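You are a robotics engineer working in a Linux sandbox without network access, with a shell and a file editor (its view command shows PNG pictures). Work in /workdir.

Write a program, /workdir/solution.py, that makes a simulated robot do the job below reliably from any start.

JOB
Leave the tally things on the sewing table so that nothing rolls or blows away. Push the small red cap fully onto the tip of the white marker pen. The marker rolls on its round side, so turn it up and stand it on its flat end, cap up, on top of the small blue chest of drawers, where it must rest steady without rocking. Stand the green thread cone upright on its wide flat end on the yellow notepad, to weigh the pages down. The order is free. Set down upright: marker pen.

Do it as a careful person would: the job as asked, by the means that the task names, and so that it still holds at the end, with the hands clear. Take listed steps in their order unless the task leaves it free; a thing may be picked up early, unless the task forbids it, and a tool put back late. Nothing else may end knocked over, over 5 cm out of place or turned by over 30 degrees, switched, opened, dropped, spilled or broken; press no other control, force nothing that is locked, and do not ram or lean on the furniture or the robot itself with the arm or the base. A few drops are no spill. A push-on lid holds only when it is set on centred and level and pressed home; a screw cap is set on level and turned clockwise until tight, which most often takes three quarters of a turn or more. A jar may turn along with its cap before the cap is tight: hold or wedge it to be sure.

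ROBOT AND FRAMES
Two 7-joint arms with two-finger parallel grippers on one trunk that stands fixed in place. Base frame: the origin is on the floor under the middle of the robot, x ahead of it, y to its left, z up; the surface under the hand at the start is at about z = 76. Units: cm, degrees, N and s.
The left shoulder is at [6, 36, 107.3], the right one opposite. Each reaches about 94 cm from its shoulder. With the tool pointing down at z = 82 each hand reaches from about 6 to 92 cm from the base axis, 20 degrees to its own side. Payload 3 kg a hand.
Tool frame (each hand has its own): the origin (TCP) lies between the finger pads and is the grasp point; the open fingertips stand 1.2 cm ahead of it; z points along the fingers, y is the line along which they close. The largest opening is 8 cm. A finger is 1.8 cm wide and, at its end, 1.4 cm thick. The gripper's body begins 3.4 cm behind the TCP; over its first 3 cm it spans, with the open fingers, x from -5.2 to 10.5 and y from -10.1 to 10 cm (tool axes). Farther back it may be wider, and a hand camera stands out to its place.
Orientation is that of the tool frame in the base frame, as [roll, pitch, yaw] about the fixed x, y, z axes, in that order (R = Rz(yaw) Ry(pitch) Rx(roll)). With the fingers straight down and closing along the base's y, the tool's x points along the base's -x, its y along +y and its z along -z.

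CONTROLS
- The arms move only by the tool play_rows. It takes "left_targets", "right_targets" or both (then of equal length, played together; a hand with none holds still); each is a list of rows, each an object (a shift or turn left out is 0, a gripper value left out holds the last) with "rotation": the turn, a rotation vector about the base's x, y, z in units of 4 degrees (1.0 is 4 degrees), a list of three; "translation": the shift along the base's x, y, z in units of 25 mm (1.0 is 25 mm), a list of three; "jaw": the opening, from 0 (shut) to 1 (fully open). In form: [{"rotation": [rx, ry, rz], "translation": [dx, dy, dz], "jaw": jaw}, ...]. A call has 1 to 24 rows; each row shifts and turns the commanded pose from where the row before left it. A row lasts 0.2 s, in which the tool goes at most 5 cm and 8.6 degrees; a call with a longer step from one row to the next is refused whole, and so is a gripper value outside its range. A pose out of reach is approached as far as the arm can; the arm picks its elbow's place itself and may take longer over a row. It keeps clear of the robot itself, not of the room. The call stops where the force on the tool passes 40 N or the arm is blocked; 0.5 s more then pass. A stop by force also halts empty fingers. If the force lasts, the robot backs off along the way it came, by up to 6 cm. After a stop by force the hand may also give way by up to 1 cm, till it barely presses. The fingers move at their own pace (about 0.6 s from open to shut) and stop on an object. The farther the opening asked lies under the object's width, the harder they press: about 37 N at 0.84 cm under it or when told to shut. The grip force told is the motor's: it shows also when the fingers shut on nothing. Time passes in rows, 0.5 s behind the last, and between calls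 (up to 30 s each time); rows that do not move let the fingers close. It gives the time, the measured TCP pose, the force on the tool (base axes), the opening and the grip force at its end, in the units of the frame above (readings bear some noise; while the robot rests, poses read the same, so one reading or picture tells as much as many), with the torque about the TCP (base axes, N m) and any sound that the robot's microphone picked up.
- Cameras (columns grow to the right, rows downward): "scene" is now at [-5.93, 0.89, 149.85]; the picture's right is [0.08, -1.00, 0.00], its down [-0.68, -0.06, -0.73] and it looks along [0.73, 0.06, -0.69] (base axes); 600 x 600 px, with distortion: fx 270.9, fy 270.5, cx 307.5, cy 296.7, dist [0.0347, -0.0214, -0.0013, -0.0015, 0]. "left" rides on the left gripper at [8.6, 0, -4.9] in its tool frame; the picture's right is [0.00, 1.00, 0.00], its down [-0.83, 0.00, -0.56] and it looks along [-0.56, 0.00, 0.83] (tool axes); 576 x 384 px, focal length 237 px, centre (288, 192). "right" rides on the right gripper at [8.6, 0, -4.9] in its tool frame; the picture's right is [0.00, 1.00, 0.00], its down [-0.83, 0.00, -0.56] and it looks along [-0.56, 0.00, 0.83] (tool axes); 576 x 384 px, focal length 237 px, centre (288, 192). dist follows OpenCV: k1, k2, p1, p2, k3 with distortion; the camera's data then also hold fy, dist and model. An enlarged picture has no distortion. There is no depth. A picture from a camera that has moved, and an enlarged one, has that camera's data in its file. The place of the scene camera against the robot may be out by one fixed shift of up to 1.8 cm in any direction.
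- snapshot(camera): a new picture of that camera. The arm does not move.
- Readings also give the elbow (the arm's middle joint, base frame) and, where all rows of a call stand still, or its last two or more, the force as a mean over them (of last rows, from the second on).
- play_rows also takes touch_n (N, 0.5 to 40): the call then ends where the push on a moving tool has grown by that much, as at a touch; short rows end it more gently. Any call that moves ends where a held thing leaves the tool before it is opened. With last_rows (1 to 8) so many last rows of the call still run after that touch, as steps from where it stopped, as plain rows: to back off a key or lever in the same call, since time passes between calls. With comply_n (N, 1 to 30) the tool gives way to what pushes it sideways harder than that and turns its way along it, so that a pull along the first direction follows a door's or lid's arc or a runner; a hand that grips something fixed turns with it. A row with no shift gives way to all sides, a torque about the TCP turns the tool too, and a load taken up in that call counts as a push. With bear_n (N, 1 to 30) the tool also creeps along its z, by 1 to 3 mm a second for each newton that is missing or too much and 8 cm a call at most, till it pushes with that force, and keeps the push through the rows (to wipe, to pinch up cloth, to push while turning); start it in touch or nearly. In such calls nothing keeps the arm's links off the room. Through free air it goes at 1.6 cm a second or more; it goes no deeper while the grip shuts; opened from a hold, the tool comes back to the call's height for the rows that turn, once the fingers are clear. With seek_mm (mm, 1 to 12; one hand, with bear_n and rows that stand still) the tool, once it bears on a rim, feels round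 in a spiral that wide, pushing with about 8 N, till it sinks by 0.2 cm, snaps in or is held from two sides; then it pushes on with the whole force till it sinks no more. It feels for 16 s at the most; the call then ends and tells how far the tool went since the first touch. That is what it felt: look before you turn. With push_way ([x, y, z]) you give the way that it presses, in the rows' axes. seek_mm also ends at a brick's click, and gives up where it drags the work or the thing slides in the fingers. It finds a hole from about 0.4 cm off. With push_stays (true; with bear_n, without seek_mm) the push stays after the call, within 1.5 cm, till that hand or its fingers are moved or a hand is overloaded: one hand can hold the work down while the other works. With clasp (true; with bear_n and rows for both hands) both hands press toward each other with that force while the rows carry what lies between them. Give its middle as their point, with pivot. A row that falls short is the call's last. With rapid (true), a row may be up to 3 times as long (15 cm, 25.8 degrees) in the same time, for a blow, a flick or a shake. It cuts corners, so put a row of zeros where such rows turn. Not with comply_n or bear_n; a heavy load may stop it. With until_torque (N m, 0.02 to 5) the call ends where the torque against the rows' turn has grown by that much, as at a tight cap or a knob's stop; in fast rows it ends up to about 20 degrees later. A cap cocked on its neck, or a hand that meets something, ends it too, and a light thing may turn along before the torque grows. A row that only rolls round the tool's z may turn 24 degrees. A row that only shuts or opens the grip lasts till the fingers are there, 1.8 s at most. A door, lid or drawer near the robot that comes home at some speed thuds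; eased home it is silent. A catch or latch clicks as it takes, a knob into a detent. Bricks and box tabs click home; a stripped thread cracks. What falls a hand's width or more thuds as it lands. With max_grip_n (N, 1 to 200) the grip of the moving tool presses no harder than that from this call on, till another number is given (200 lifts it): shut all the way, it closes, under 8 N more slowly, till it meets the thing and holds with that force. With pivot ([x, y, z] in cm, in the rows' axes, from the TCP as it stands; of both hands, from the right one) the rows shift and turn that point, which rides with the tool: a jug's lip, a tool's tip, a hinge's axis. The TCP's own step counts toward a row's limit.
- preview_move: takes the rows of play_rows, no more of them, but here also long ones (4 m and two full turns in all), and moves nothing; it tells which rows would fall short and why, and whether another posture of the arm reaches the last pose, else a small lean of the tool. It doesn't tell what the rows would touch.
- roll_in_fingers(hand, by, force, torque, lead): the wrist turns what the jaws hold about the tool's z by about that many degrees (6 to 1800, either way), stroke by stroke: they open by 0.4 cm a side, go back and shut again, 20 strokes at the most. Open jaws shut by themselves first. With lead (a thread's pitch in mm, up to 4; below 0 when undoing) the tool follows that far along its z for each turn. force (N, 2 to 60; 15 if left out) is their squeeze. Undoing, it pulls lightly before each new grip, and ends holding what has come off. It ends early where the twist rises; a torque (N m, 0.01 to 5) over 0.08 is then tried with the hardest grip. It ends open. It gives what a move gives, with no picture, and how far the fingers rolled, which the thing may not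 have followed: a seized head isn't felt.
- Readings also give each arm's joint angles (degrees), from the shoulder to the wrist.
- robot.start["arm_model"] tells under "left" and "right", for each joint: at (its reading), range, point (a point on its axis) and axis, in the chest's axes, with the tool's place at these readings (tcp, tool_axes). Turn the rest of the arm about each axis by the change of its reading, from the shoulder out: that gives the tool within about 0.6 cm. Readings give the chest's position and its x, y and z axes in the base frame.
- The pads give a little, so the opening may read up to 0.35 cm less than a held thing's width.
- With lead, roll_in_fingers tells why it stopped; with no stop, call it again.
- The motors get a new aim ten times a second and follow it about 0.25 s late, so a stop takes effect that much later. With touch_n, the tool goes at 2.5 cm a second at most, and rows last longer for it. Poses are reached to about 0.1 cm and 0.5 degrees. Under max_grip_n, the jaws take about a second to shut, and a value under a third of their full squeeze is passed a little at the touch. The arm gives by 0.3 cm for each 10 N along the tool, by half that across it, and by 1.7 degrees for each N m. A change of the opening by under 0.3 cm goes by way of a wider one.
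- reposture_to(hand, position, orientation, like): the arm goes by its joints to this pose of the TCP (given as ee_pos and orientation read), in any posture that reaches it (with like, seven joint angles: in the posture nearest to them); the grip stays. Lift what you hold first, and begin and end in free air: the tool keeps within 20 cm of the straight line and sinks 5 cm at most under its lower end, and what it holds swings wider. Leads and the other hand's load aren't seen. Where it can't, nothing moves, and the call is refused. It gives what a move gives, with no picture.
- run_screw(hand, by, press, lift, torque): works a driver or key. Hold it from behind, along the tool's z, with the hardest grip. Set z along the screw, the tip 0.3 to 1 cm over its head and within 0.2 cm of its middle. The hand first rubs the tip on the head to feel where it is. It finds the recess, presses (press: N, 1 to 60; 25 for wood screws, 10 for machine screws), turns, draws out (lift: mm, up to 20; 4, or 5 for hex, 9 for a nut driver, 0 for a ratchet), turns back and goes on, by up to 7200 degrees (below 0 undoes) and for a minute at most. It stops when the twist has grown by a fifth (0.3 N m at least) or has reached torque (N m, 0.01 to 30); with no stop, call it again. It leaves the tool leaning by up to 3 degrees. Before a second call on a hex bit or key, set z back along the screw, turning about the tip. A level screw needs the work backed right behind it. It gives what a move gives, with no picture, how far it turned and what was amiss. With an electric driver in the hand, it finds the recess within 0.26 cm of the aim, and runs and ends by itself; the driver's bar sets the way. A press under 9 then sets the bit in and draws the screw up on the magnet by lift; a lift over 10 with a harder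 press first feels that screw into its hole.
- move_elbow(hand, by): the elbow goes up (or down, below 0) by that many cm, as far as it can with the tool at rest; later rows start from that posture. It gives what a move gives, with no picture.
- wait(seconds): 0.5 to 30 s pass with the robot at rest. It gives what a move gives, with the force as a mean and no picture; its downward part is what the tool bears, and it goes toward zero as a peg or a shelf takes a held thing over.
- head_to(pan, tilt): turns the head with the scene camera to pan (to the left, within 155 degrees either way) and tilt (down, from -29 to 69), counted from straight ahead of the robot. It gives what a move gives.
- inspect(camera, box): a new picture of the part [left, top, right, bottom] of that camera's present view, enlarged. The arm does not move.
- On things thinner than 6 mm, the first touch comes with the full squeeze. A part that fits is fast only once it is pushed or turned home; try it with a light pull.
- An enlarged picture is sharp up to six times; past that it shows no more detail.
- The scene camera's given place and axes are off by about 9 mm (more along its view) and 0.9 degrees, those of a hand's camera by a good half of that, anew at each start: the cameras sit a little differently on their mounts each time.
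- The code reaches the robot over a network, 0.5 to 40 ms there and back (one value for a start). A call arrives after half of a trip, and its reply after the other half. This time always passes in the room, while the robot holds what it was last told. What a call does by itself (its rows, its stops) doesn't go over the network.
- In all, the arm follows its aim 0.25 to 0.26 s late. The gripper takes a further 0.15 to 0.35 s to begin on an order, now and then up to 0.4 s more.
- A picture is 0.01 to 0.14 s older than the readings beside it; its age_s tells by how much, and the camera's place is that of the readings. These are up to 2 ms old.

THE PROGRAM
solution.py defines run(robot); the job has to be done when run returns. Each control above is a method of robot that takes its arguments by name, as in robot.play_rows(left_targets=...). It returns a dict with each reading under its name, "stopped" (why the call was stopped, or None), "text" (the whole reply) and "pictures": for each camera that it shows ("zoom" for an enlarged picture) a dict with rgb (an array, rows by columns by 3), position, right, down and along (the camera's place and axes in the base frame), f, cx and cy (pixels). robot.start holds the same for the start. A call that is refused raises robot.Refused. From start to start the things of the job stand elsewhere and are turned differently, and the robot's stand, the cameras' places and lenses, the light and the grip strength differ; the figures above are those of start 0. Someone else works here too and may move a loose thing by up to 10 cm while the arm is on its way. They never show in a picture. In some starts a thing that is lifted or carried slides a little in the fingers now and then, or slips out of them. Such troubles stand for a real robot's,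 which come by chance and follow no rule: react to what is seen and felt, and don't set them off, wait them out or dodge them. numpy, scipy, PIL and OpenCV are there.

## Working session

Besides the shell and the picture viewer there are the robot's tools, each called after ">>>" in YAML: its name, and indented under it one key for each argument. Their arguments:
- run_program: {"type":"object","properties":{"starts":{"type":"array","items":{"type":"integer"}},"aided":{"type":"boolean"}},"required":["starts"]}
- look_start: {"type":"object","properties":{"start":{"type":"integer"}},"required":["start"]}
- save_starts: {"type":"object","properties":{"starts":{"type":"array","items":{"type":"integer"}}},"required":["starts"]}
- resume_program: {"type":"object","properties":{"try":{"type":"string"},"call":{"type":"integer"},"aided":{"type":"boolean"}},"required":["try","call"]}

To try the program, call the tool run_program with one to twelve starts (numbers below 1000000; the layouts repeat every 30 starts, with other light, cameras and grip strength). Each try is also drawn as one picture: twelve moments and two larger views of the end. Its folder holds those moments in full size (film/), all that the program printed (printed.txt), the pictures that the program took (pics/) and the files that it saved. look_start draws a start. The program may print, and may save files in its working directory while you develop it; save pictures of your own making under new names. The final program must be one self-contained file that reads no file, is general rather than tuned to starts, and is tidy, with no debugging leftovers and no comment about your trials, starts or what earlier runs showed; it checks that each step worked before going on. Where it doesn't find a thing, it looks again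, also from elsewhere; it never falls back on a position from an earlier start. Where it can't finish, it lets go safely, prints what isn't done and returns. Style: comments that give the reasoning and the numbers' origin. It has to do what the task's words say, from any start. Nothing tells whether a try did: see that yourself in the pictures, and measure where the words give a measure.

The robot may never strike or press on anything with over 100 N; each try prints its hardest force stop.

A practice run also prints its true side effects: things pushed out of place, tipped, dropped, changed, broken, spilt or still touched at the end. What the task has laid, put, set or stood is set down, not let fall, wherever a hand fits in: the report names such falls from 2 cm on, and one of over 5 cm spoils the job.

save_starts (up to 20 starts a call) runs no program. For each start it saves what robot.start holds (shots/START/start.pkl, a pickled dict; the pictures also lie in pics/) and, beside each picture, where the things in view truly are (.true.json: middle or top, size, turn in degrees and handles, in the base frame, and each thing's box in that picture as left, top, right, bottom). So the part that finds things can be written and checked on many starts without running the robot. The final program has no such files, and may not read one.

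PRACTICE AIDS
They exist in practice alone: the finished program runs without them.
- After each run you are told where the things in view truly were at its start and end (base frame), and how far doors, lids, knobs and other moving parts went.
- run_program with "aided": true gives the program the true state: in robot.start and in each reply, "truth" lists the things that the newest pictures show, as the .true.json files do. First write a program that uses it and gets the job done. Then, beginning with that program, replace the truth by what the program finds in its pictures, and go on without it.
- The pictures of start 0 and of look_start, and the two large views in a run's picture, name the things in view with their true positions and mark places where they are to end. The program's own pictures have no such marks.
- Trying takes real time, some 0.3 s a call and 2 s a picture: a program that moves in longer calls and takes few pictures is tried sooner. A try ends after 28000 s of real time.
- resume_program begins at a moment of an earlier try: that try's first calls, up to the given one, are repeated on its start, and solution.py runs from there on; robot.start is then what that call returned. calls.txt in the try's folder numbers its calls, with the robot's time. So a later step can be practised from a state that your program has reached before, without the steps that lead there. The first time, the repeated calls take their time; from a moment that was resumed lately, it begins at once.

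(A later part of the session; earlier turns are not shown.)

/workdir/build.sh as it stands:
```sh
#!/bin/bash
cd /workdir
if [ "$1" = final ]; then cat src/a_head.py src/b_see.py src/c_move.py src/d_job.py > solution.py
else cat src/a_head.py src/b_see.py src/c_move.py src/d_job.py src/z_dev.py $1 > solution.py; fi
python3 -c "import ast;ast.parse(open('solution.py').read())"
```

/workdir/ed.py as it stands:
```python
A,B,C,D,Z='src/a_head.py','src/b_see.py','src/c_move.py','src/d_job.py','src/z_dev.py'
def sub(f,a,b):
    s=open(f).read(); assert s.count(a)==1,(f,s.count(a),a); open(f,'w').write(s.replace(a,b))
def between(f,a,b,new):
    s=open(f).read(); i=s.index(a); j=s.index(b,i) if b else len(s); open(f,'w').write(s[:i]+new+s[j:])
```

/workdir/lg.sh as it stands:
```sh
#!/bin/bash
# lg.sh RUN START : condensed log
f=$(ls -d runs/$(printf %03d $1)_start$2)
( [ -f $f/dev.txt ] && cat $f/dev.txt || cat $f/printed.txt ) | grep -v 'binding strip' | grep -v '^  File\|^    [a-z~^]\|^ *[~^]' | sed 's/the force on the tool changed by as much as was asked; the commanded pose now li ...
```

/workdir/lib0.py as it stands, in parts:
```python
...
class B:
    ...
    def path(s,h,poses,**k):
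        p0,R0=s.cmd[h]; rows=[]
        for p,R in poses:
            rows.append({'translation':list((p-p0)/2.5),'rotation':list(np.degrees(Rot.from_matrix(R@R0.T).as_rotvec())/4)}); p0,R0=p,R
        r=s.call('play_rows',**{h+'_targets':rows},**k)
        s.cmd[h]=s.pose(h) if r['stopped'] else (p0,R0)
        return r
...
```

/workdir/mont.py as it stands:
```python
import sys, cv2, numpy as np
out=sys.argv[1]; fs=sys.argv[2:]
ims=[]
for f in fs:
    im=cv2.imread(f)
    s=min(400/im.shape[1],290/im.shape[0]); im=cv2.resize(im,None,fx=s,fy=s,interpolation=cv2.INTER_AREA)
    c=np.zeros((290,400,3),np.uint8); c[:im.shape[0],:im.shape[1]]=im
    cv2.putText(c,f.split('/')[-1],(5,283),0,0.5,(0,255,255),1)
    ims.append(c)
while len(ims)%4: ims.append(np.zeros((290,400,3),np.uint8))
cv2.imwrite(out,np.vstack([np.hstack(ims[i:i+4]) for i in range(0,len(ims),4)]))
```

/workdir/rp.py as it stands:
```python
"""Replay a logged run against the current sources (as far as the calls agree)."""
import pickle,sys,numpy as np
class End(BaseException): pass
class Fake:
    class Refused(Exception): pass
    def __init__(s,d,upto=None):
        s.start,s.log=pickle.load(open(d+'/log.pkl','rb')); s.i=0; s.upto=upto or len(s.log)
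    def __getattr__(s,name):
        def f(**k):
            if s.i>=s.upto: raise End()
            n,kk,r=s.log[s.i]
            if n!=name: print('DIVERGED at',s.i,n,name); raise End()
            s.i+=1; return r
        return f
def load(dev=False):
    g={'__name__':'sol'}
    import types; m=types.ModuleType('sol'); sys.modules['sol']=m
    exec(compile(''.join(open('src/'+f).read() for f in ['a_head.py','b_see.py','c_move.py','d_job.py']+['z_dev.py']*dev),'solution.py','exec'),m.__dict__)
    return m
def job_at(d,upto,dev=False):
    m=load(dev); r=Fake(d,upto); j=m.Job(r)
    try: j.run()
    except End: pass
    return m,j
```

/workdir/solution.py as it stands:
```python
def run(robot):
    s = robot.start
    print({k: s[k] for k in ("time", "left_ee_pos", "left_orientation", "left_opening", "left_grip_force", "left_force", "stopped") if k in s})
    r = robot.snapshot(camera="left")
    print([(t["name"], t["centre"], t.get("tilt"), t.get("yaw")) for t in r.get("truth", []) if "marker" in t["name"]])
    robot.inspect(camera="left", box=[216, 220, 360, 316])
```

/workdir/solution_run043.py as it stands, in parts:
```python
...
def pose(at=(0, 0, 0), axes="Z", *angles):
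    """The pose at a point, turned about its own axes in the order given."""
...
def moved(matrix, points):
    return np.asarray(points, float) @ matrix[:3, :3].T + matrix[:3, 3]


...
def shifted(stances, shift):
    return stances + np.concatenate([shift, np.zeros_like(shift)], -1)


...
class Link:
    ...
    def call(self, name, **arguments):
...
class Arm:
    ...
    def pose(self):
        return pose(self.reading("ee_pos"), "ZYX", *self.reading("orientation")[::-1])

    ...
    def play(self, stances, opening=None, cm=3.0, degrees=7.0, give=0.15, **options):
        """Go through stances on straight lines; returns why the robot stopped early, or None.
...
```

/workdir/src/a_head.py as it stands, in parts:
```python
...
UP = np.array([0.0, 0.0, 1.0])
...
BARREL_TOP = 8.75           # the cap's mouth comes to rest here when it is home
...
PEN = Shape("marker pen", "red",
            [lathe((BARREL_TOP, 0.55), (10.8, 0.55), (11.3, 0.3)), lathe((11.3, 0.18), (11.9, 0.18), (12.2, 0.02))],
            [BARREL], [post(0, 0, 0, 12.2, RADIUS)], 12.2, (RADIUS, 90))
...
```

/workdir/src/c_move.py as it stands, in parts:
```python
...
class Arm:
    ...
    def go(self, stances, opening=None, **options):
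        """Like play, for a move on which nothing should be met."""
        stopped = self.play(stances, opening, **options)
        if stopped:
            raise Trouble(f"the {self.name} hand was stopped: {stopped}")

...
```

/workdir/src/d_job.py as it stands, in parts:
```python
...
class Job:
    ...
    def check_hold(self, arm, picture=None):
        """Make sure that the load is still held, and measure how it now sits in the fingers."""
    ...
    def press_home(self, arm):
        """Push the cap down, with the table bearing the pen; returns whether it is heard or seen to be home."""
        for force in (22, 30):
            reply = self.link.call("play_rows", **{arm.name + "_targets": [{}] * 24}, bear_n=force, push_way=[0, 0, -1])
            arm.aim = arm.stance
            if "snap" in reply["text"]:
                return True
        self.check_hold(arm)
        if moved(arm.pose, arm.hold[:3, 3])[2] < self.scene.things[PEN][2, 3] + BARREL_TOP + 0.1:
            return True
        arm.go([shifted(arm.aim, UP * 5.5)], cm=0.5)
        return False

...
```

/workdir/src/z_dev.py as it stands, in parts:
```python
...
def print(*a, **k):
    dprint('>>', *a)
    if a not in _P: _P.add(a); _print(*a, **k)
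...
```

```bash
cd /workdir; cp solution_run043.py solution.py; cat > t_press.py <<'E'
from rp import *
import glob,os,re
np.set_printoptions(precision=2,suppress=True,linewidth=200)
rows=[]; shown=0
for d in sorted(glob.glob('runs/03*')):
    if not os.path.exists(d+'/log.pkl'): continue
    start,log=pickle.load(open(d+'/log.pkl','rb'))
    for i,(n,k,r) in enumerate(log):
        if k.get('bear_n'):
            h='left' if 'left_targets' in k else 'right'; p=log[i-1][2]
            j=i-1
            while log[j][1].get('touch_n')==3 or log[j-1][1].get('touch_n')==3: j-=1
            rows.append((d[5:],k['bear_n'],'snap' in r['text'],round(p[h+'_ee_pos'][2]-r[h+'_ee_pos'][2],2),round(r[h+'_force'][2]),round(abs(r[h+'_orientation'][1])),i-j-1))
            if not shown: shown=1; print(r['text'][:900])
print(len(rows),'presses; snaps',sum(r[2] for r in rows))
print('no snap:',[r for r in rows if not r[2]])
print('descent',np.percentile([r[3] for r in rows if r[2]],[0,10,50,90,100]),'force',np.percentile([r[4] for r in rows if r[2]],[0,50,100]))
print('hooked',[(r[0],r[5],r[3]) for r in rows if r[6]>1]); print('tilts',sorted(r[5] for r in rows))
E
python3 t_press.py; grep -h "slip_on" runs/03*/dev.txt | awk '{print $4}' | sort | uniq -c
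```

```text
time: 160.8
left_ee_pos: [58.19, 32.82, 87.24]
left_orientation: [179.3, 12.5, 105.3]
left_force: [-1.5, -1.4, 20.2]
left_mean force: [-1.26, -0.56, 18.01]
left_wrist_torque: [-0.06, 0.12, 0.0]
left_opening: 1.62
left_grip_force: 29.0
left_joint angles: [-49.0, 21.1, 48.4, 135.9, -8.0, 26.5, -70.5]
left_elbow: [21.43, 44.4, 134.7]
right_ee_pos: [52.21, -19.32, 108.23]
right_orientation: [179.9, 0.3, -179.6]
right_force: [0.1, 0.2, -0.3]
right_mean force: [-0.06, -0.05, -0.02]
right_wrist_torque: [-0.01, -0.01, -0.04]
right_opening: 7.96
right_grip_force: 0.1
right_joint angles: [17.6, -10.1, 2.1, 128.5, 0.5, 61.3, 19.1]
right_elbow: [8.4, -34.79, 139.82]
left joints allow a turn about the tool's z of: [170.0, -210.0]
chest position: [-0.04, -0.02, 107.29]
chest axes: [[1.0, 0.0, 0.0004], [0.0, 1.0, 0.0002], [-0.0004, -0.0002, 1.0]]
head pan, tilt: [-3.9, 47.0]
heard: snap
68 presses; snaps 68
no snap: []
descent [1.4  1.51 1.59 1.68 1.78] force [19. 22. 24.]
hooked [('030_start103', 12, 1.62), ('030_start115', 31, 1.66), ('030_start122', 86, 1.4), ('030_start46', 30, 1.55), ('030_start52', 45, 1.56), ('030_start54', 30, 1.54), ('030_start55', 31, 1.63), ('030_start62', 13, 1.67), ('030_start71', 45, 1.51), ('030_start73', 17, 1.75), ('030_start74', 60, 1.69), ('030_start76', 30, 1.6), ('031_start50', 12, 1.69), ('031_start51', 12, 1.64), ('031_start53', 13, 1.78), ('031_start56', 12, 1.58), ('031_start57', 31, 1.51), ('031_start58', 26, 1.59), ('031_start59', 23, 1.64), ('031_start60', 30, 1.56), ('031_start61', 12, 1.63), ('031_start63', 45, 1.65), ('031_start64', 12, 1.5), ('031_start65', 46, 1.66), ('032_start66', 13, 1.55), ('032_start67', 30, 1.62), ('032_start68', 13, 1.76), ('032_start69', 12, 1.57), ('032_start70', 12, 1.6), ('032_start72', 15, 1.56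), ('032_start75', 12, 1.77), ('032_start77', 13, 1.56), ('032_start78', 30, 1.58), ('032_start81', 12, 1.52), ('033_start80', 8, 1.62), ('033_start82', 46, 1.48), ('033_start83', 12, 1.61), ('033_start84', 29, 1.69), ('033_start85', 31, 1.54), ('033_start86', 12, 1.46), ('033_start87', 12, 1.57), ('033_start88', 31, 1.49), ('033_start89', 12, 1.53), ('033_start90', 14, 1.52), ('033_start91', 1, 1.67), ('033_start92', 13, 1.59), ('035_start130', 12, 1.59), ('035_start131', 45, 1.62), ('035_start132', 30, 1.63), ('035_start133', 12, 1.59), ('035_start135', 12, 1.6), ('035_start93', 45, 1.55), ('035_start94', 29, 1.58), ('035_start95', 45, 1.56), ('035_start96', 12, 1.67), ('035_start97', 15, 1.51), ('035_start98', 6, 1.51), ('035_start99', 15, 1.65), ('037_start10', 79, 1.5), ('037_start15', 87, 1.59), ('037_start16', 86, 1.56), ('037_start27', 78, 1.54), ('037_start7', 78, 1.62), ('038_start15', 79, 1.56), ('038_start20', 13, 1.59), ('038_start22', 62, 1.58), ('038_start26', 72, 1.51)]
tilts [1, 6, 8, 12, 12, 12, 12, 12, 12, 12, 12, 12, 12, 12, 12, 12, 12, 12, 12, 12, 12, 13, 13, 13, 13, 13, 13, 13, 14, 15, 15, 15, 17, 23, 26, 29, 29, 30, 30, 30, 30, 30, 30, 30, 31, 31, 31, 31, 31, 45, 45, 45, 45, 45, 45, 46, 46, 46, 60, 62, 72, 78, 78, 79, 79, 86, 86, 87]
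      8 False
     68 True
```

```bash
cd /workdir; python3 - <<'E'
import json
d=json.load(open('shots/3/pics/000_scene.true.json'))
print(d.keys())
for k,v in d.items():
    if k!='things': print(k,str(v)[:500])
for t in d['things']:
    if t['name'] in('tally pad','small parts chest'): print(t)
E
cat > e32.py <<'E'
from ed import *
between(D,"        for force in (22, 30):\n","        arm.go([shifted(arm.aim, UP * 5.5)], cm=0.5)",'''        # Home is 1.5 cm farther down. If nothing is met on the way there, the pen is not under the cap.
        if arm.play([shifted(arm.aim, -UP * 2.2)], cm=0.15, touch_n=3):
            heard, still = self.link.readings["text"], {arm.name + "_targets": [{}] * 24}
            for force in (22, 30):
                heard += self.link.call("play_rows", **still, bear_n=force, push_way=[0, 0, -1])["text"]
                arm.aim = arm.stance
                if "snap" in heard:
                    return True
            self.check_hold(arm)
            if -0.5 < moved(arm.pose, arm.hold[:3, 3])[2] - self.scene.things[PEN][2, 3] - BARREL_TOP < 0.1:
                return True
''')
sub(D,"        arm.go([shifted(arm.aim, UP * 5.5)], cm=0.5)","        arm.go([shifted(arm.aim, UP * 6)], cm=0.5)")
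E
python3 e32.py; grep -n "def press_home" -A18 src/d_job.py; cat src/x_drop.py; p=runs/043_start3029/pics; ls $p | grep png | tr '\n' ' '; awk '{printf "%s:%s:%s ", $1,$2,substr($4,1,4)}' runs/043_start3029/calls.txt | cut -c1-1300
```

```text
dict_keys(['time_s', 'things'])
time_s 0.0
{'name': 'small parts chest', 'centre': [79.4, 24.6, 82.1], 'size': [16.0, 18.0, 12.2], 'yaw': 80.0, 'tilt': 0, 'foot_top_z': [76.0, 88.2], 'box': [230, 181, 296, 251]}
{'name': 'tally pad', 'centre': [78.5, -18.4, 76.4], 'size': [21.0, 29.7, 0.8], 'yaw': 13.0, 'tilt': 0, 'foot_top_z': [76.0, 76.8], 'box': [344, 216, 444, 266]}
563:    def press_home(self, arm):
564-        """Push the cap down, with the table bearing the pen; returns whether it is heard or seen to be home."""
565-        # Home is 1.5 cm farther down. If nothing is met on the way there, the pen is not under the cap.
566-        if arm.play([shifted(arm.aim, -UP * 2.2)], cm=0.15, touch_n=3):
567-            heard, still = self.link.readings["text"], {arm.name + "_targets": [{}] * 24}
568-            for force in (22, 30):
569-                heard += self.link.call("play_rows", **still, bear_n=force, push_way=[0, 0, -1])["text"]
570-                arm.aim = arm.stance
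571-                if "snap" in heard:
572-                    return True
573-            self.check_hold(arm)
574-            if -0.5 < moved(arm.pose, arm.hold[:3, 3])[2] - self.scene.things[PEN][2, 3] - BARREL_TOP < 0.1:
575-                return True
576-        arm.go([shifted(arm.aim, UP * 6)], cm=0.5)
577-        return False
578-
579-    def cap_pen(self):
580-        """Cap the standing pen and carry it by its cap on to the chest."""
581-        arm = self.take(CAP, lambda: [([(self.neck_top(), 0)], 0), (self.spots_on(CHEST), BARREL_TOP)])

# fault injection: lose the capped marker once, at some stage of its way
_call2 = Link.call
_I = {'k': 0, 'done': False}
def _icall(self, name, **k):
    r = _call2(self, name, **k)
    for arm in _S.get('arms', []):
        if arm.load is CAPPED and name == 'play_rows' and not _I['done']:
            _I['k'] += 1
            want = 2 + int(abs(self.robot.start['left_ee_pos'][0]) * 100) % 7
            if _I['k'] >= want:
                _I['done'] = True
                dprint('INJECT at', _I['k'], arm.aim); _print('INJECT at', _I['k'], arm.aim)
                _call2(self, 'play_rows', **{arm.name + '_targets': [{'jaw': 0.3}, {}]})
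                r = _call2(self, 'play_rows', **{arm.name + '_targets': [{'jaw': 0}, {}]})
    return r
Link.call = _icall
000_left.png 000_right.png 000_scene.png 001_zoom.png 002_zoom.png 003_zoom.png 006_right.png 007_zoom.png 010_zoom.png 012_zoom.png 020_zoom.png 049_zoom.png 050_right.png 060_right.png 061_zoom.png 064_right.png 067_left.png 068_zoom.png 070_zoom.png 077_left.png 078_zoom.png 079_zoom.png 082_left.png 083_zoom.png 086_zoom.png 088_zoom.png 093_zoom.png 109_zoom.png 110_left.png 118_left.png 119_zoom.png 123_left.png 124_zoom.png 127_zoom.png 129_zoom.png 134_zoom.png 139_zoom.png 141_left.png 142_zoom.png 152_zoom.png 154_zoom.png 159_zoom.png 165_zoom.png 166_left.png 173_left.png 174_zoom.png 178_left.png 1:2.8:insp 2:3.6:insp 3:5.0:insp 4:13.9:play 5:14.0:snap 6:14.7:insp 7:19.7:play 8:19.7:insp 9:24.1:play 10:24.1:insp 11:26.8:play 12:28.5:play 13:29.2:play 14:29.9:play 15:30.6:play 16:31.3:play 17:31.3:insp 18:33.1:play 19:33.8:play 20:34.5:play 21:35.2:play 22:36.0:play 23:36.7:play 24:37.4:play 25:38.1:play 26:38.8:play 27:39.5:play 28:40.2:play 29:40.9:play 30:41.6:play 31:42.4:play 32:43.2:play 33:43.9:play 34:44.6:play 35:45.3:play 36:46.2:play 37:46.9:play 38:47.6:play 39:48.3:play 40:49.2:play 41:49.9:play 42:49.9:insp 43:50.5:snap 44:51.6:play 45:52.5:play 46:55.0:play 47:56.9:play 48:58.4:play 49:59.9:play 50:61.8:play 51:61.8:snap 52:62.3:insp 53:68.4:play 54:68.4:snap 55:74.1:play 56:74.1:snap 57:74.6:insp 58:79.1:play 59:79.1:insp 60:82.5:play 61:83.7:play 62:85.4:play 63:89.6:play 64:89.6:snap 65:90.1:insp 66:90.5:insp 67:96.7:play 68:96.7:snap 69:97.2:insp 70:101.9:play 71:102.0:insp 72:105.3:play 73:105.4:insp 74:107.8:play 75:109.5:play 76:110.6:play 77:110.6:insp 78:113.1:play 79:114.2:play 80:115.5:play 81:116.6:play 82:117.7:play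 83:118.8:play 84:119.9:play 85:121.0:play 86:122.1:play 87:123.2:play 88:124.3:play 89:125.5:play 90:126.6:play 91:126.6:insp 92:126.8:snap 93:128.1:play 94:131.5:play 95:133.0:play 96:134.5:play 97:136.4:play 98:136.4:snap 99:136.9:
```

```bash
cd /workdir; p=runs/043_start3029/pics; q=runs/043_start3032/pics; python3 mont.py /tmp/m.png $p/067_left.png $p/070_zoom.png $p/077_left.png $p/082_left.png; ls $q | grep png | tr '\n' ' ' | cut -c1-1500
```

```text
000_left.png 000_right.png 000_scene.png 001_zoom.png 002_zoom.png 005_right.png 006_zoom.png 008_right.png 009_zoom.png 012_zoom.png 015_zoom.png 023_zoom.png 033_zoom.png 034_zoom.png 035_zoom.png 037_zoom.png 042_right.png 045_right.png 046_zoom.png 048_zoom.png 051_zoom.png 059_zoom.png 066_zoom.png 072_right.png 075_right.png 076_zoom.png 079_zoom.png 081_zoom.png 089_zoom.png 100_zoom.png 101_right.png 110_right.png 111_zoom.png 114_right.png 117_left.png 118_zoom.png 120_zoom.png 123_zoom.png 127_zoom.png 134_left.png 135_zoom.png 138_left.png 139_zoom.png 141_zoom.png 144_zoom.png 148_zoom.png 151_zoom.png 159_zoom.png 160_left.png 167_left.png 168_zoom.png 172_left.png 173_zoom.png 176_left.png 177_zoom.png 179_zoom.png 182_zoom.png 186_zoom.png 191_zoom.png 192_zoom.png 193_zoom.png 194_zoom.png 199_left.png 200_zoom.png 201_zoom.png 203_left.png 204_zoom.png 207_zoom.png 209_zoom.png 213_zoom.png 232_zoom.png 236_left.png 237_zoom.png 248_zoom.png 252_left.png 253_zoom.png 265_zoom.png 267_zoom.png 276_zoom.png 277_left.png 284_left.png 285_zoom.png 287_left.png 
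```

View /tmp/m.png

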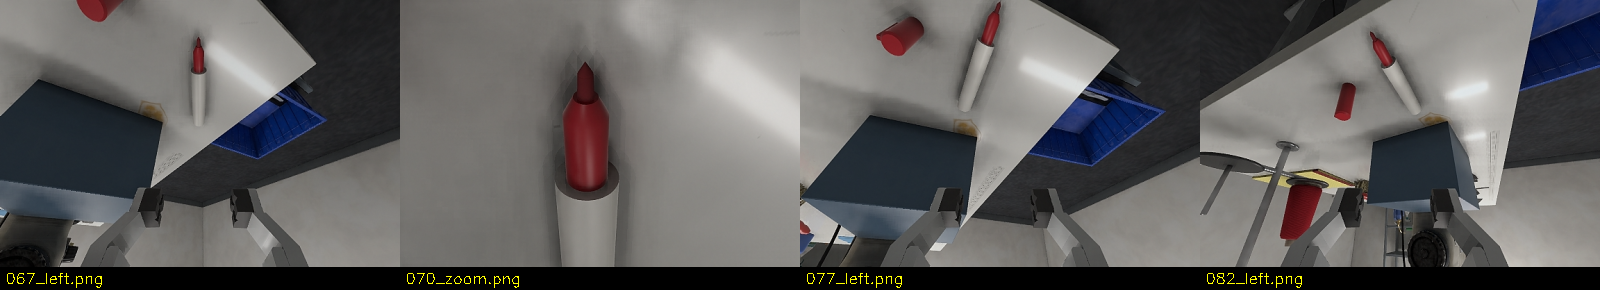

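```bash
cd /workdir; cat > src/x_miss.py <<'E'

# fault injection: the first try at capping is aimed 1.5 cm beside the pen
_slip2 = Job.slip_on
_I = {'done': False}
def _islip(self, arm):
    if not _I['done']:
        _I['done'] = True
        a = int(abs(self.link.robot.start['left_ee_pos'][0]) * 100) % 8 * 45
        self.scene.things[PEN] = pose(moved(pose((0, 0, 0), 'Z', a), (1.5, 0, 0))) @ self.scene.things[PEN]
        _print('INJECT miss toward', a)
    return _slip2(self, arm)
Job.slip_on = _islip
E
./build.sh src/x_miss.py
```

```text
(no output)
```

>>> run_program:
  starts: [24,7,12,16,20]
  aided: true

```text
start 24: the program ran to its end; ended at 983 s after 609 calls; force stops 0; side effects: none; picture: runs/046_start24/film.png
truly, at the start (base frame, cm): marker pen middle [61.9, 30.9, 76.9], turned 124.0 degrees; small parts chest middle [81.3, 24.4, 82.1], turned 153.0 degrees; green thread cone middle [57.0, -34.8, 82.0], turned -105.0 degrees; tally pad middle [77.0, -24.8, 76.4], turned -16.0 degrees; red thread cone middle [73.5, -4.0, 89.0], turned 180.0 degrees; handwheel middle [88.3, 19.5, 96.2], turned to 0.0 degrees (shut 0.0, open 360.0); marker cap middle [58.0, 19.8, 78.3], turned 180.0 degrees; upper parts drawer middle [80.7, 24.7, 83.7], slid to 0.0 (shut 0.0, open 11.0); bobbin winder latch middle [93.3, 16.9, 102.0], turned to -35.0 degrees (shut -35.0, open 10.0); lower parts drawer middle [80.7, 24.7, 77.9], slid to 0.0 (shut 0.0, open 11.0); stitch length dial middle [96.5, 25.6, 92.8], turned to -15.0 degrees (shut -105.0, open 105.0); reverse lever middle [96.3, 26.0, 86.8], turned to -0.0 degrees (shut 0.0, open 25.0)
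truly, at the end (base frame, cm): marker pen middle [65.1, 30.8, 82.1], turned -106.0 degrees; small parts chest middle [81.3, 24.4, 82.1], turned 153.0 degrees; green thread cone middle [76.6, -25.6, 82.8], turned -151.0 degrees; tally pad middle [77.0, -24.8, 76.4], turned -16.0 degrees; handwheel middle [88.3, 19.5, 96.2], turned to 0.0 degrees (shut 0.0, open 360.0); red thread cone middle [73.5, -4.0, 89.0], turned 180.0 degrees; marker cap middle [67.0, 30.8, 78.3], turned -155.0 degrees; upper parts drawer middle [80.7, 24.7, 83.7], slid to 0.0 (shut 0.0, open 11.0); speed dial middle [93.9, 23.5, 103.7], turned to 0.0 degrees (shut -90.0, open 90.0); bobbin winder latch middle [93.3, 16.9, 102.0], turned to -35.0 degrees (shut -35.0, open 10.0); bobbin winder spindle middle [96.5, 17.4, 101.4], turned to 0.0 degrees (shut 0.0, open 360.0); lower parts drawer middle [80.7, 24.7, 77.9], slid to 0.0 (shut 0.0, open 11.0); stitch length dial middle [96.5, 25.6, 92.8], turned to -15.0 degrees (shut -105.0, open 105.0); reverse lever middle [96.3, 26.0, 86.8], turned to -0.0 degrees (shut 0.0, open 25.0)
truly, parts that move: handwheel turns from 0 (shut) to 360 (open) degrees: 0 at the start, 0 to 0 on the way, 0 at the end; upper parts drawer slides from 0 (shut) to 110 (open) mm: 0 at the start, 0 to 0 on the way, 0 at the end; bobbin winder latch turns from -35 (shut) to 10 (open) degrees: -35 at the start, -35 to -35 on the way, -35 at the end; lower parts drawer slides from 0 (shut) to 110 (open) mm: 0 at the start, 0 to 0 on the way, 0 at the end; stitch length dial turns from -105 (shut) to 105 (open) degrees: -15 at the start, -15 to -15 on the way, -15 at the end; reverse lever turns from 0 (shut) to 25 (open) degrees: -0 at the start, -0 to -0 on the way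, -0 at the end; bobbin winder spindle turns from 0 (shut) to 360 (open) degrees: 0 at the start, 0 to 0 on the way, 0 at the end; power switch turns from -40 (shut) to 40 (open) degrees: 40 at the start, 40 to 40 on the way, 40 at the end
INJECT miss toward 0
Setback: the cap does not show in the fingers as it should.
Setback: no hand can take the cap where it has to go.
Setback: the marker pen was never where the last look had shown it.
Not done: the marker does not stand capped on the chest.
#114 MOVED marker cap [66.9, 30.7, 88.5] -155.0 -> [67.0, 30.8, 78.3] -155.0 tilt 0 t=180.0

start 7: the program ran to its end; ended at 825 s after 373 calls; force stops 0; side effects: none; picture: runs/046_start7/film.png
truly, at the start (base frame, cm): marker pen middle [61.8, 25.9, 76.9], turned 124.0 degrees; small parts chest middle [80.4, 26.8, 82.1], turned -19.0 degrees; green thread cone middle [55.3, -21.8, 82.0], turned -85.0 degrees; tally pad middle [77.4, -36.1, 76.4], turned 98.0 degrees; red thread cone middle [73.5, -9.0, 89.0], turned -180.0 degrees; handwheel middle [88.3, 14.5, 96.2], turned to 0.0 degrees (shut 0.0, open 360.0); speed dial middle [93.9, 18.6, 103.7], turned to 0.0 degrees (shut -90.0, open 90.0); bobbin winder latch middle [93.3, 11.9, 102.0], turned to -35.0 degrees (shut -35.0, open 10.0); marker cap middle [58.0, 14.8, 78.3], turned -180.0 degrees; bobbin winder spindle middle [96.5, 12.4, 101.4], turned to 0.0 degrees (shut 0.0, open 360.0); stitch length dial middle [96.5, 20.7, 92.8], turned to -15.0 degrees (shut -105.0, open 105.0); reverse lever middle [96.2, 21.1, 86.8], turned to -0.0 degrees (shut 0.0, open 25.0)
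truly, at the end (base frame, cm): marker pen middle [75.1, 11.4, 82.1], turned -18.0 degrees; small parts chest middle [80.4, 26.8, 82.1], turned -19.0 degrees; green thread cone middle [78.8, -36.0, 82.8], turned -131.0 degrees; tally pad middle [77.4, -36.1, 76.4], turned 98.0 degrees; red thread cone middle [73.5, -9.0, 89.0], turned -180.0 degrees; handwheel middle [88.3, 14.5, 96.2], turned to 0.0 degrees (shut 0.0, open 360.0); speed dial middle [93.9, 18.6, 103.7], turned to 0.0 degrees (shut -90.0, open 90.0); bobbin winder latch middle [93.3, 11.9, 102.0], turned to -35.0 degrees (shut -35.0, open 10.0); marker cap middle [64.8, 11.4, 78.3], turned 150.0 degrees; bobbin winder spindle middle [96.5, 12.4, 101.4], turned to 0.0 degrees (shut 0.0, open 360.0); stitch length dial middle [96.5, 20.7, 92.8], turned to -15.0 degrees (shut -105.0, open 105.0)
truly, parts that move: handwheel turns from 0 (shut) to 360 (open) degrees: 0 at the start, 0 to 0 on the way, 0 at the end; speed dial turns from -90 (shut) to 90 (open) degrees: 0 at the start, 0 to 0 on the way, 0 at the end; bobbin winder latch turns from -35 (shut) to 10 (open) degrees: -35 at the start, -35 to -35 on the way, -35 at the end; bobbin winder spindle turns from 0 (shut) to 360 (open) degrees: 0 at the start, 0 to 0 on the way, 0 at the end; stitch length dial turns from -105 (shut) to 105 (open) degrees: -15 at the start, -15 to -15 on the way, -15 at the end; reverse lever turns from 0 (shut) to 25 (open) degrees: -0 at the start, -0 to -0 on the way, -0 at the end; lower parts drawer slides from 0 (shut) to 110 (open) mm: 0 at the start, 0 to 0 on the way, 0 at the end
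INJECT miss toward 225
Setback: the left hand fell short by 1.9 cm.
Setback: the capped marker was never where the last look had shown it.
Setback: the capped marker has been moved.
Not done: the marker does not stand capped on the chest.
#120 SLIP capped marker by [0.13 1.03 1.95] z [75.1, 11.4, 82.1] tilt 0 open 1.75 F 42.9 t=173.1
#121 SLIP capped marker by [1.38 3.36 0.31] z [75.1, 11.4, 82.1] tilt 0 open 1.75 F 43.0 t=174.2
#122 SLIP capped marker by [0.37 2.43 0.12] z [75.1, 11.4, 82.1] tilt 0 open 1.75 F 42.9 t=175.1
#125 SLIP capped marker by [0.79 1.32 0.17] z [75.1, 11.4, 82.1] tilt 0 open 1.75 F 43.4 t=178.0

start 12: the program ran to its end; ended at 230 s after 151 calls; force stops 0; side effects: none; picture: runs/046_start12/film.png
truly, at the start (base frame, cm): marker pen middle [61.9, 35.9, 76.9], turned 124.0 degrees; small parts chest middle [80.6, 34.7, 82.1], turned 1.0 degrees; green thread cone middle [57.7, -20.4, 82.0], turned 144.0 degrees; tally pad middle [76.0, -22.6, 76.4], turned -4.0 degrees; marker cap middle [58.0, 24.8, 78.3], turned 180.0 degrees; handwheel middle [88.3, 24.5, 96.2], turned to 0.0 degrees (shut 0.0, open 360.0); speed dial middle [93.9, 28.5, 103.7], turned to 0.0 degrees (shut -90.0, open 90.0); red thread cone middle [73.5, 1.0, 89.0], turned 180.0 degrees; bobbin winder latch middle [93.3, 21.9, 102.0], turned to -35.0 degrees (shut -35.0, open 10.0); stitch length dial middle [96.5, 30.6, 92.8], turned to -15.0 degrees (shut -105.0, open 105.0); reverse lever middle [96.3, 31.0, 86.8], turned to -0.0 degrees (shut 0.0, open 25.0)
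truly, at the end (base frame, cm): marker pen middle [80.5, 35.0, 94.3], turned -106.0 degrees; small parts chest middle [80.6, 34.7, 82.1], turned 1.0 degrees; green thread cone middle [75.3, -23.8, 82.8], turned 102.0 degrees; tally pad middle [76.0, -22.6, 76.4], turned -4.0 degrees; marker cap middle [80.3, 35.0, 99.3], turned 90.0 degrees; handwheel middle [88.3, 24.5, 96.2], turned to 0.0 degrees (shut 0.0, open 360.0); speed dial middle [93.9, 28.5, 103.7], turned to 0.0 degrees (shut -90.0, open 90.0); bobbin winder latch middle [93.3, 21.9, 102.0], turned to -35.0 degrees (shut -35.0, open 10.0); red thread cone middle [73.5, 1.0, 89.0], turned 180.0 degrees; stitch length dial middle [96.5, 30.6, 92.8], turned to -15.0 degrees (shut -105.0, open 105.0); reverse lever middle [96.3, 31.0, 86.8], turned to -0.0 degrees (shut 0.0, open 25.0)
truly, parts that move: handwheel turns from 0 (shut) to 360 (open) degrees: 0 at the start, 0 to 0 on the way, 0 at the end; speed dial turns from -90 (shut) to 90 (open) degrees: 0 at the start, 0 to 0 on the way, 0 at the end; bobbin winder latch turns from -35 (shut) to 10 (open) degrees: -35 at the start, -35 to -35 on the way, -35 at the end; stitch length dial turns from -105 (shut) to 105 (open) degrees: -15 at the start, -15 to -15 on the way, -15 at the end; reverse lever turns from 0 (shut) to 25 (open) degrees: -0 at the start, -0 to -0 on the way, -0 at the end; needle lamp switch turns from -40 (shut) to 40 (open) degrees: -40 at the start, -40 to -40 on the way, -40 at the end; upper parts drawer slides from 0 (shut) to 110 (open) mm: 0 at the start, 0 to 0 on the way, 0 at the end; lower parts drawer slides from 0 (shut) to 110 (open) mm: 0 at the start, 0 to 0 on the way, 0 at the end
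INJECT miss toward 180
Done.
#5 MOVED green thread cone [57.7, -20.4, 82.0] 144.0 -> [57.8, -28.7, 82.0] 146.0 tilt 0 t=12.5

start 16: the program ran to its end; ended at 963 s after 465 calls; force stops 0; side effects: none; picture: runs/046_start16/film.png
truly, at the start (base frame, cm): marker pen middle [66.8, 30.9, 76.9], turned 124.0 degrees; small parts chest middle [87.2, 23.1, 82.1], turned 168.0 degrees; green thread cone middle [63.6, -31.5, 82.0], turned -135.0 degrees; tally pad middle [84.1, -18.6, 76.4], turned 13.0 degrees; red thread cone middle [78.5, -4.0, 89.0], turned -180.0 degrees; marker cap middle [63.0, 19.8, 78.3], turned -180.0 degrees; handwheel middle [93.3, 19.5, 96.2], turned to 0.0 degrees (shut 0.0, open 360.0); upper parts drawer middle [86.5, 23.3, 83.7], slid to 0.0 (shut 0.0, open 11.0); bobbin winder latch middle [98.3, 16.9, 102.0], turned to -35.0 degrees (shut -35.0, open 10.0); lower parts drawer middle [86.5, 23.3, 77.9], slid to 0.0 (shut 0.0, open 11.0); stitch length dial middle [101.5, 25.7, 92.8], turned to -15.0 degrees (shut -105.0, open 105.0); reverse lever middle [101.2, 26.1, 86.8], turned to -0.0 degrees (shut 0.0, open 25.0)
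truly, at the end (base frame, cm): marker pen middle [71.6, 28.9, 82.1], turned -93.0 degrees; small parts chest middle [87.2, 23.1, 82.1], turned 168.0 degrees; green thread cone middle [84.2, -19.6, 82.8], turned -180.0 degrees; tally pad middle [84.1, -18.6, 76.4], turned 13.0 degrees; red thread cone middle [78.5, -4.0, 89.0], turned -180.0 degrees; handwheel middle [93.3, 19.5, 96.2], turned to 0.0 degrees (shut 0.0, open 360.0); marker cap middle [69.5, 16.6, 78.3], turned 127.0 degrees; speed dial middle [98.9, 23.6, 103.7], turned to 0.0 degrees (shut -90.0, open 90.0); upper parts drawer middle [86.5, 23.3, 83.7], slid to 0.0 (shut 0.0, open 11.0); bobbin winder latch middle [98.3, 16.9, 102.0], turned to -35.0 degrees (shut -35.0, open 10.0); bobbin winder spindle middle [101.5, 17.4, 101.4], turned to 0.0 degrees (shut 0.0, open 360.0); lower parts drawer middle [86.5, 23.3, 77.9], slid to 0.0 (shut 0.0, open 11.0); stitch length dial middle [101.5, 25.7, 92.8], turned to -15.0 degrees (shut -105.0, open 105.0)
truly, parts that move: handwheel turns from 0 (shut) to 360 (open) degrees: 0 at the start, 0 to 0 on the way, 0 at the end; upper parts drawer slides from 0 (shut) to 110 (open) mm: 0 at the start, 0 to 0 on the way, 0 at the end; bobbin winder latch turns from -35 (shut) to 10 (open) degrees: -35 at the start, -35 to -35 on the way, -35 at the end; lower parts drawer slides from 0 (shut) to 110 (open) mm: 0 at the start, 0 to 0 on the way, 0 at the end; stitch length dial turns from -105 (shut) to 105 (open) degrees: -15 at the start, -15 to -15 on the way, -15 at the end; reverse lever turns from 0 (shut) to 25 (open) degrees: -0 at the start, -0 to -0 on the way, -0 at the end; power switch turns from -40 (shut) to 40 (open) degrees: 40 at the start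, 40 to 40 on the way, 40 at the end; speed dial turns from -90 (shut) to 90 (open) degrees: 0 at the start, 0 to 0 on the way, 0 at the end
INJECT miss toward 0
Setback: the left hand fell short by 1.6 cm.
Setback: the capped marker was never where the last look had shown it.
Setback: the capped marker has been moved.
Not done: the marker does not stand capped on the chest.
#107 SLIP capped marker by [-0.32 -1.13  1.64] z [71.6, 28.9, 82.1] tilt 0 open 1.64 F 32.5 t=170.2
#108 SLIP capped marker by [ 1.66 -3.33  1.06] z [71.6, 28.9, 82.1] tilt 0 open 1.64 F 33.0 t=171.4
#109 SLIP capped marker by [ 1.72 -3.27  0.95] z [71.6, 28.9, 82.1] tilt 0 open 1.64 F 33.0 t=172.5
#110 SLIP capped marker by [ 1.6  -3.37  0.94] z [71.6, 28.9, 82.1] tilt 0 open 1.64 F 33.1 t=173.7

start 20: the program ran to its end; ended at 408 s after 249 calls; force stops 0; side effects: none; picture: runs/046_start20/film.png
truly, at the start (base frame, cm): marker pen middle [61.9, 35.9, 76.9], turned 124.0 degrees; small parts chest middle [79.1, 14.9, 82.1], turned 84.0 degrees; green thread cone middle [56.1, -12.8, 82.0], turned -30.0 degrees; tally pad middle [92.0, -22.2, 76.4], turned -85.0 degrees; red thread cone middle [73.5, 1.0, 89.0], turned 180.0 degrees; marker cap middle [58.0, 24.8, 78.3], turned 180.0 degrees; handwheel middle [88.3, 24.5, 96.2], turned to 0.0 degrees (shut 0.0, open 360.0)
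truly, at the end (base frame, cm): marker pen middle [79.0, 15.3, 94.3], turned -161.0 degrees; small parts chest middle [79.1, 14.9, 82.1], turned 84.0 degrees; green thread cone middle [91.2, -22.3, 82.8], turned -105.0 degrees; tally pad middle [92.0, -22.2, 76.4], turned -85.0 degrees; red thread cone middle [73.5, 1.0, 89.0], turned 180.0 degrees; marker cap middle [78.8, 15.2, 99.3], turned 98.0 degrees; handwheel middle [88.3, 24.5, 96.2], turned to 0.0 degrees (shut 0.0, open 360.0)
truly, parts that move: handwheel turns from 0 (shut) to 360 (open) degrees: 0 at the start, 0 to 0 on the way, 0 at the end; upper parts drawer slides from 0 (shut) to 110 (open) mm: 0 at the start, 0 to 0 on the way, 0 at the end; lower parts drawer slides from 0 (shut) to 110 (open) mm: 0 at the start, 0 to 0 on the way, 0 at the end; bobbin winder latch turns from -35 (shut) to 10 (open) degrees: -35 at the start, -35 to -35 on the way, -35 at the end; reverse lever turns from 0 (shut) to 25 (open) degrees: -0 at the start, -0 to -0 on the way, -0 at the end; stitch length dial turns from -105 (shut) to 105 (open) degrees: -15 at the start, -15 to -15 on the way, -15 at the end; needle lamp switch turns from -40 (shut) to 40 (open) degrees: -40 at the start, -40 to -40 on the way, -40 at the end; bobbin winder spindle turns from 0 (shut) to 360 (open) degrees: 0 at the start, 0 to 0 on the way, 0 at the end
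Setback: the marker pen is no longer in the fingers.
INJECT miss toward 180
Setback: the left hand fell short by 1.5 cm.
Setback: the marker pen is out of sight, and a search needs empty hands.
Done.
#73 SLIP marker pen by [-2.01  0.54  6.81] z [64.2, 35.6, 76.9] tilt 90 open 0.02 F 28.1 t=94.4
```

```bash
cd /workdir; for s in 16 20 24; do echo == $s; ./lg.sh 46 $s 170 | grep -A14 "INJECT miss" | cut -c1-190; done; echo == 12;  ./lg.sh 46 12 170 | grep -A16 "INJECT miss" | grep -v "look\|travel"| cut -c1-190; python3 - <<'E'
import pickle
for s in (7,16,20,24,12):
    st,log=pickle.load(open(f'/workdir/runs/046_start{s}/log.pkl','rb'))
    for i,(n,k,r) in enumerate(log):
        if k.get('bear_n') or (k.get('touch_n')==3 and (log[i+1][1].get('bear_n') or log[i+2][1].get('bear_n'))) or log[i-1][1].get('bear_n'):
            print(s,i+1,n,k.get('bear_n'),k.get('touch_n'),r['left_ee_pos'],r['left_force'],bool(r['stopped']),'snap' in r['text'])
E
```

```text
== 16
== 20
== 24
== 12
7 113 play_rows None 3 [73.86, 10.63, 88.91] [-0.6, 0.7, 0.6] False False
7 114 play_rows None 3 [73.89, 10.55, 87.28] [-0.2, -0.4, -0.3] True False
7 115 play_rows 22 None [74.0, 10.36, 87.18] [-0.5, 0.0, 21.9] False False
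7 116 play_rows 30 None [74.11, 10.26, 87.13] [-1.3, -1.5, 29.6] False FalseTraceback (most recent call last):
  File "<stdin>", line 6, in <module>
KeyError: 'left_ee_pos'
```

```bash
cd /workdir; for s in 16 20 24 12; do echo == $s; ./lg.sh 46 $s 170 | grep -m1 -B1 -A9 "slip_on" | cut -c1-170; done; python3 - <<'E'
import pickle
for s in (16,20,24,12):
    st,log=pickle.load(open(f'/workdir/runs/046_start{s}/log.pkl','rb'))
    for i,(n,k,r) in enumerate(log[:-2]):
        if n=='play_rows' and (k.get('bear_n') or k.get('touch_n')==3 or log[i-1][1].get('bear_n')):
            print(s,i+1,k.get('bear_n'),k.get('touch_n'),r['left_ee_pos'],r['left_force'],bool(r['stopped']),'snap' in r['text'])
E
```

```text
== 16
 #97 STOP stopped in row 18 (left hand): TOUCH []
#100 slip_on 0.1s True pen [71.7, 29.0, 82.1] 0 cap [72.9, 28.9, 87.8]
 #101 STOP stopped in row 7 (left hand): TOUCH []
 #104 check_hold 0.7s cap along 2.43 off [-0.04 -0.01 -0.02] ang 30.5 0.2 clipy 0.35 open 1.65 [ 0.05 0.07 -0.09] tilt 0.3/2 at [73.2, 28.8, 87.0]
#104 press_home 0.7s 
>> Setback: the left hand fell short by 1.6 cm.
 #106 check_hold 0.9s capped marker along 11.17 off [-0.02 -0.02 -0.01] ang 30.8 0.2 clipy 0.36 open 1.64 [1.5 0.13 0.9 ] tilt 0.5/0 at [71.6, 28.9, 82.1]
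 #107 SLIP capped marker by [-0.32 -1.13 1.64] z [71.6, 28.9, 82.1] tilt 0 open 1.64 F 32.5 t=170.2
 #108 SLIP capped marker by [ 1.66 -3.33 1.06] z [71.6, 28.9, 82.1] tilt 0 open 1.64 F 33.0 t=171.4
 #109 SLIP capped marker by [ 1.72 -3.27 0.95] z [71.6, 28.9, 82.1] tilt 0 open 1.64 F 33.0 t=172.5
 #110 SLIP capped marker by [ 1.6 -3.37 0.94] z [71.6, 28.9, 82.1] tilt 0 open 1.64 F 33.1 t=173.7
== 20
 #132 STOP stopped in row 12 (left hand): TOUCH []
#135 slip_on 0.1s True pen [70.2, 31.9, 82.1] 0 cap [68.6, 31.7, 88.6]
 #136 STOP stopped in row 10 (left hand): TOUCH []
 #139 check_hold 1.0s cap along 4.26 off [-0.01 0.01 -0. ] ang 15.6 0.3 clipy 0.35 open 1.64 [0. 0.16 0.07] tilt 1.8/2 at [69.0, 31.4, 87.4]
>> Setback: the left hand fell short by 1.5 cm.
 #141 check_hold 1.0s cap along 4.28 off [-0.04 0.01 -0.01] ang 15.5 0.4 clipy 0.36 open 1.64 [0.07 0.1 0.05] tilt 0.1/1 at [68.6, 31.7, 90.4]
 #149 travel 0.2s left #0 [ 60.29 24.27 82.78 -165. 0.35 15.53] q [-48 43 58 128 -82 38 -96] t=226.9
 #150 check_hold 0.3s cap along 4.25 off [-0.03 -0.01 -0.01] ang 15.5 -0.1 clipy 0.37 open 1.64 [0.07 0.08 0.09] tilt 0.9/1 at [60.0, 23.9, 80.8]
 #151 look 0.1s left chest [0.14 0.25] | notep [-0.91 -0.19] | green [0.03 0.07] | marke [-1.45 0.05]
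 #153 STOP stopped in row 14 (left hand): TOUCH []
 #157 look 0.7s left chest [0.14 0.25] | notep [-0.91 -0.19] | green [0.03 0.07] | marke [-1.45 0.05] | cap [0.42 0.25 0.05]
== 24
#103 focus 0.3s marker pen True [-0.04 0.01] tilt 0.0/0 at [65.1, 30.8, 82.1]
#105 slip_on 0.0s True pen [65.1, 30.9, 82.1] 1 cap [66.7, 30.8, 88.8]
 #106 STOP stopped in row 5 (left hand): TOUCH []
>> Setback: the cap does not show in the fingers as it should.
 #114 MOVED marker cap [66.9, 30.7, 88.5] -155.0 -> [67.0, 30.8, 78.3] -155.0 tilt 0 t=180.0
 #114 STOP None ['heard: thud']
 #115 STOP stopped in row 2 (left hand): TOUCH []
#115 recover 1.4s 
 #116 travel 0.1s left #0 [ 65.59 30.95 103. 0. 0. 15. ] q [-26 23 35 96 -11 80 12] t=184.1
 #118 look 1.3s left chest [-0.18 0.16] | notep [-0.3 -0.91] | green [0.12 0.07] | marke [1.46 0.01]
#118 peer 1.4s 
== 12
 #107 STOP stopped in row 21 (left hand): TOUCH []
#108 slip_on 0.1s False pen [64.2, 34.3, 82.1] 0 cap [62.6, 34.1, 92.5]
#109 travel 0.0s left #0 [ 62.94 34.42 93.89 -135. -0.48 29.89] q [-28 12 32 131 -61 33 -82] t=167.8
#110 check_hold 0.8s cap along 2.34 off [-0.16 -0.01 -0.09] ang 29.9 -0.5 clipy 0.04 open 1.76 [0.04 0.09 0.09] tilt 0.3/1 at [62.6, 34.1, 93.7]
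#111 travel 0.0s left #0 [ 62.24 33.72 92.59 -135. -0.54 29.95] q [-27 13 31 132 -64 32 -78] t=169.8
#114 look 1.1s left chest [-0.03 0.31] | notep [-0.62 -1.03] | green [-0.02 0.01] | marke [0.12 0.01]
#115 check_hold 0.7s cap along 2.33 off [-0.16 -0.01 -0.09] ang 29.9 -0.6 clipy 0.05 open 1.76 [0.07 0.06 0.07] tilt 0.3/1 at [61.9, 33.3, 92.4]
#115 focus 0.3s marker pen True [0.12 0.01] tilt 0.0/0 at [64.2, 34.3, 82.1]
#117 travel 0.0s left #0 [ 64.49 34.39 93.88 -150. -0.55 29.91] q [-30 14 31 130 -64 24 -94] t=174.0
#118 check_hold 0.8s cap along 2.33 off [-0.16 -0.01 -0.09] ang 29.9 -0.4 clipy 0.04 open 1.76 [0.08 0.07 0.05] tilt 0.5/1 at [64.1, 34.1, 93.8]
#119 travel 0.0s left #0 [ 63.63 33.89 92.58 -150. -0.42 29.85] q [-29 14 30 131 -68 23 -90] t=175.9
16 97 None 3 [73.15, 29.11, 88.93] [0.0, 0.1, 1.5] True False
16 99 None 3 [73.48, 29.09, 88.48] [0.7, -0.5, -0.2] False False
16 100 None 3 [73.21, 29.0, 87.84] [0.2, 0.4, 0.5] False False
16 101 None 3 [73.2, 29.05, 87.23] [-0.7, 0.9, -0.7] True False
16 102 22 None [73.4, 28.99, 87.12] [0.9, 0.2, 23.2] False False
16 103 30 None [73.43, 28.96, 87.0] [1.4, 1.4, 29.5] False False
20 132 None 3 [68.86, 32.01, 91.6] [-0.1, 0.0, 0.4] True False
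20 134 None 3 [68.83, 32.67, 91.22] [-0.1, -0.1, 0.3] False False
20 135 None 3 [68.62, 32.0, 90.59] [-0.3, -0.5, 0.0] False False
20 136 None 3 [68.63, 32.01, 89.42] [-0.9, -0.1, 0.1] True False
20 137 22 None [68.86, 31.78, 89.38] [-0.2, 0.0, 21.8] False False
20 138 30 None [68.92, 31.75, 89.38] [-1.9, -0.1, 29.5] False False
20 220 None 3 [70.4, 31.8, 90.62] [-0.2, -0.7, 1.4] True False
20 222 None 3 [70.3, 31.91, 90.37] [-0.1, 0.0, -0.3] False False
20 223 None 3 [70.47, 31.87, 89.63] [0.6, 0.1, 0.3] False False
20 224 None 3 [70.45, 31.85, 88.24] [0.0, -0.1, 1.7] True False
20 225 22 None [70.44, 31.76, 88.08] [-0.9, 0.9, 20.2] False True
20 226 None None [70.46, 31.8, 89.63] [0.9, -1.1, -0.8] False False
24 105 None 3 [66.47, 31.04, 88.95] [-0.4, 0.0, -0.3] False False
24 106 None 3 [66.49, 31.02, 88.7] [0.5, -0.5, -0.6] True False
24 107 22 None [66.63, 30.96, 88.66] [-1.8, -2.1, 22.2] False False
24 108 30 None [66.74, 30.95, 88.67] [-2.5, -1.3, 30.5] False False
12 105 None 3 [63.01, 34.58, 89.64] [0.2, -0.3, -0.1] True False
12 107 None 3 [62.96, 34.3, 89.61] [0.7, -0.5, 0.4] True False
12 123 None 3 [64.54, 34.37, 89.66] [-0.1, 0.1, 1.3] True False
12 125 None 3 [64.6, 34.57, 89.25] [-0.5, -0.1, 0.6] False False
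12 126 None 3 [64.5, 34.46, 88.68] [0.1, -0.3, 0.8] False False
12 127 None 3 [64.44, 34.46, 87.28] [-0.5, -0.1, 1.5] True False
12 128 22 None [64.58, 34.35, 87.13] [-1.3, -0.4, 20.9] False True
12 129 None None [64.43, 34.49, 88.54] [-1.2, 0.3, -1.3] False False
```

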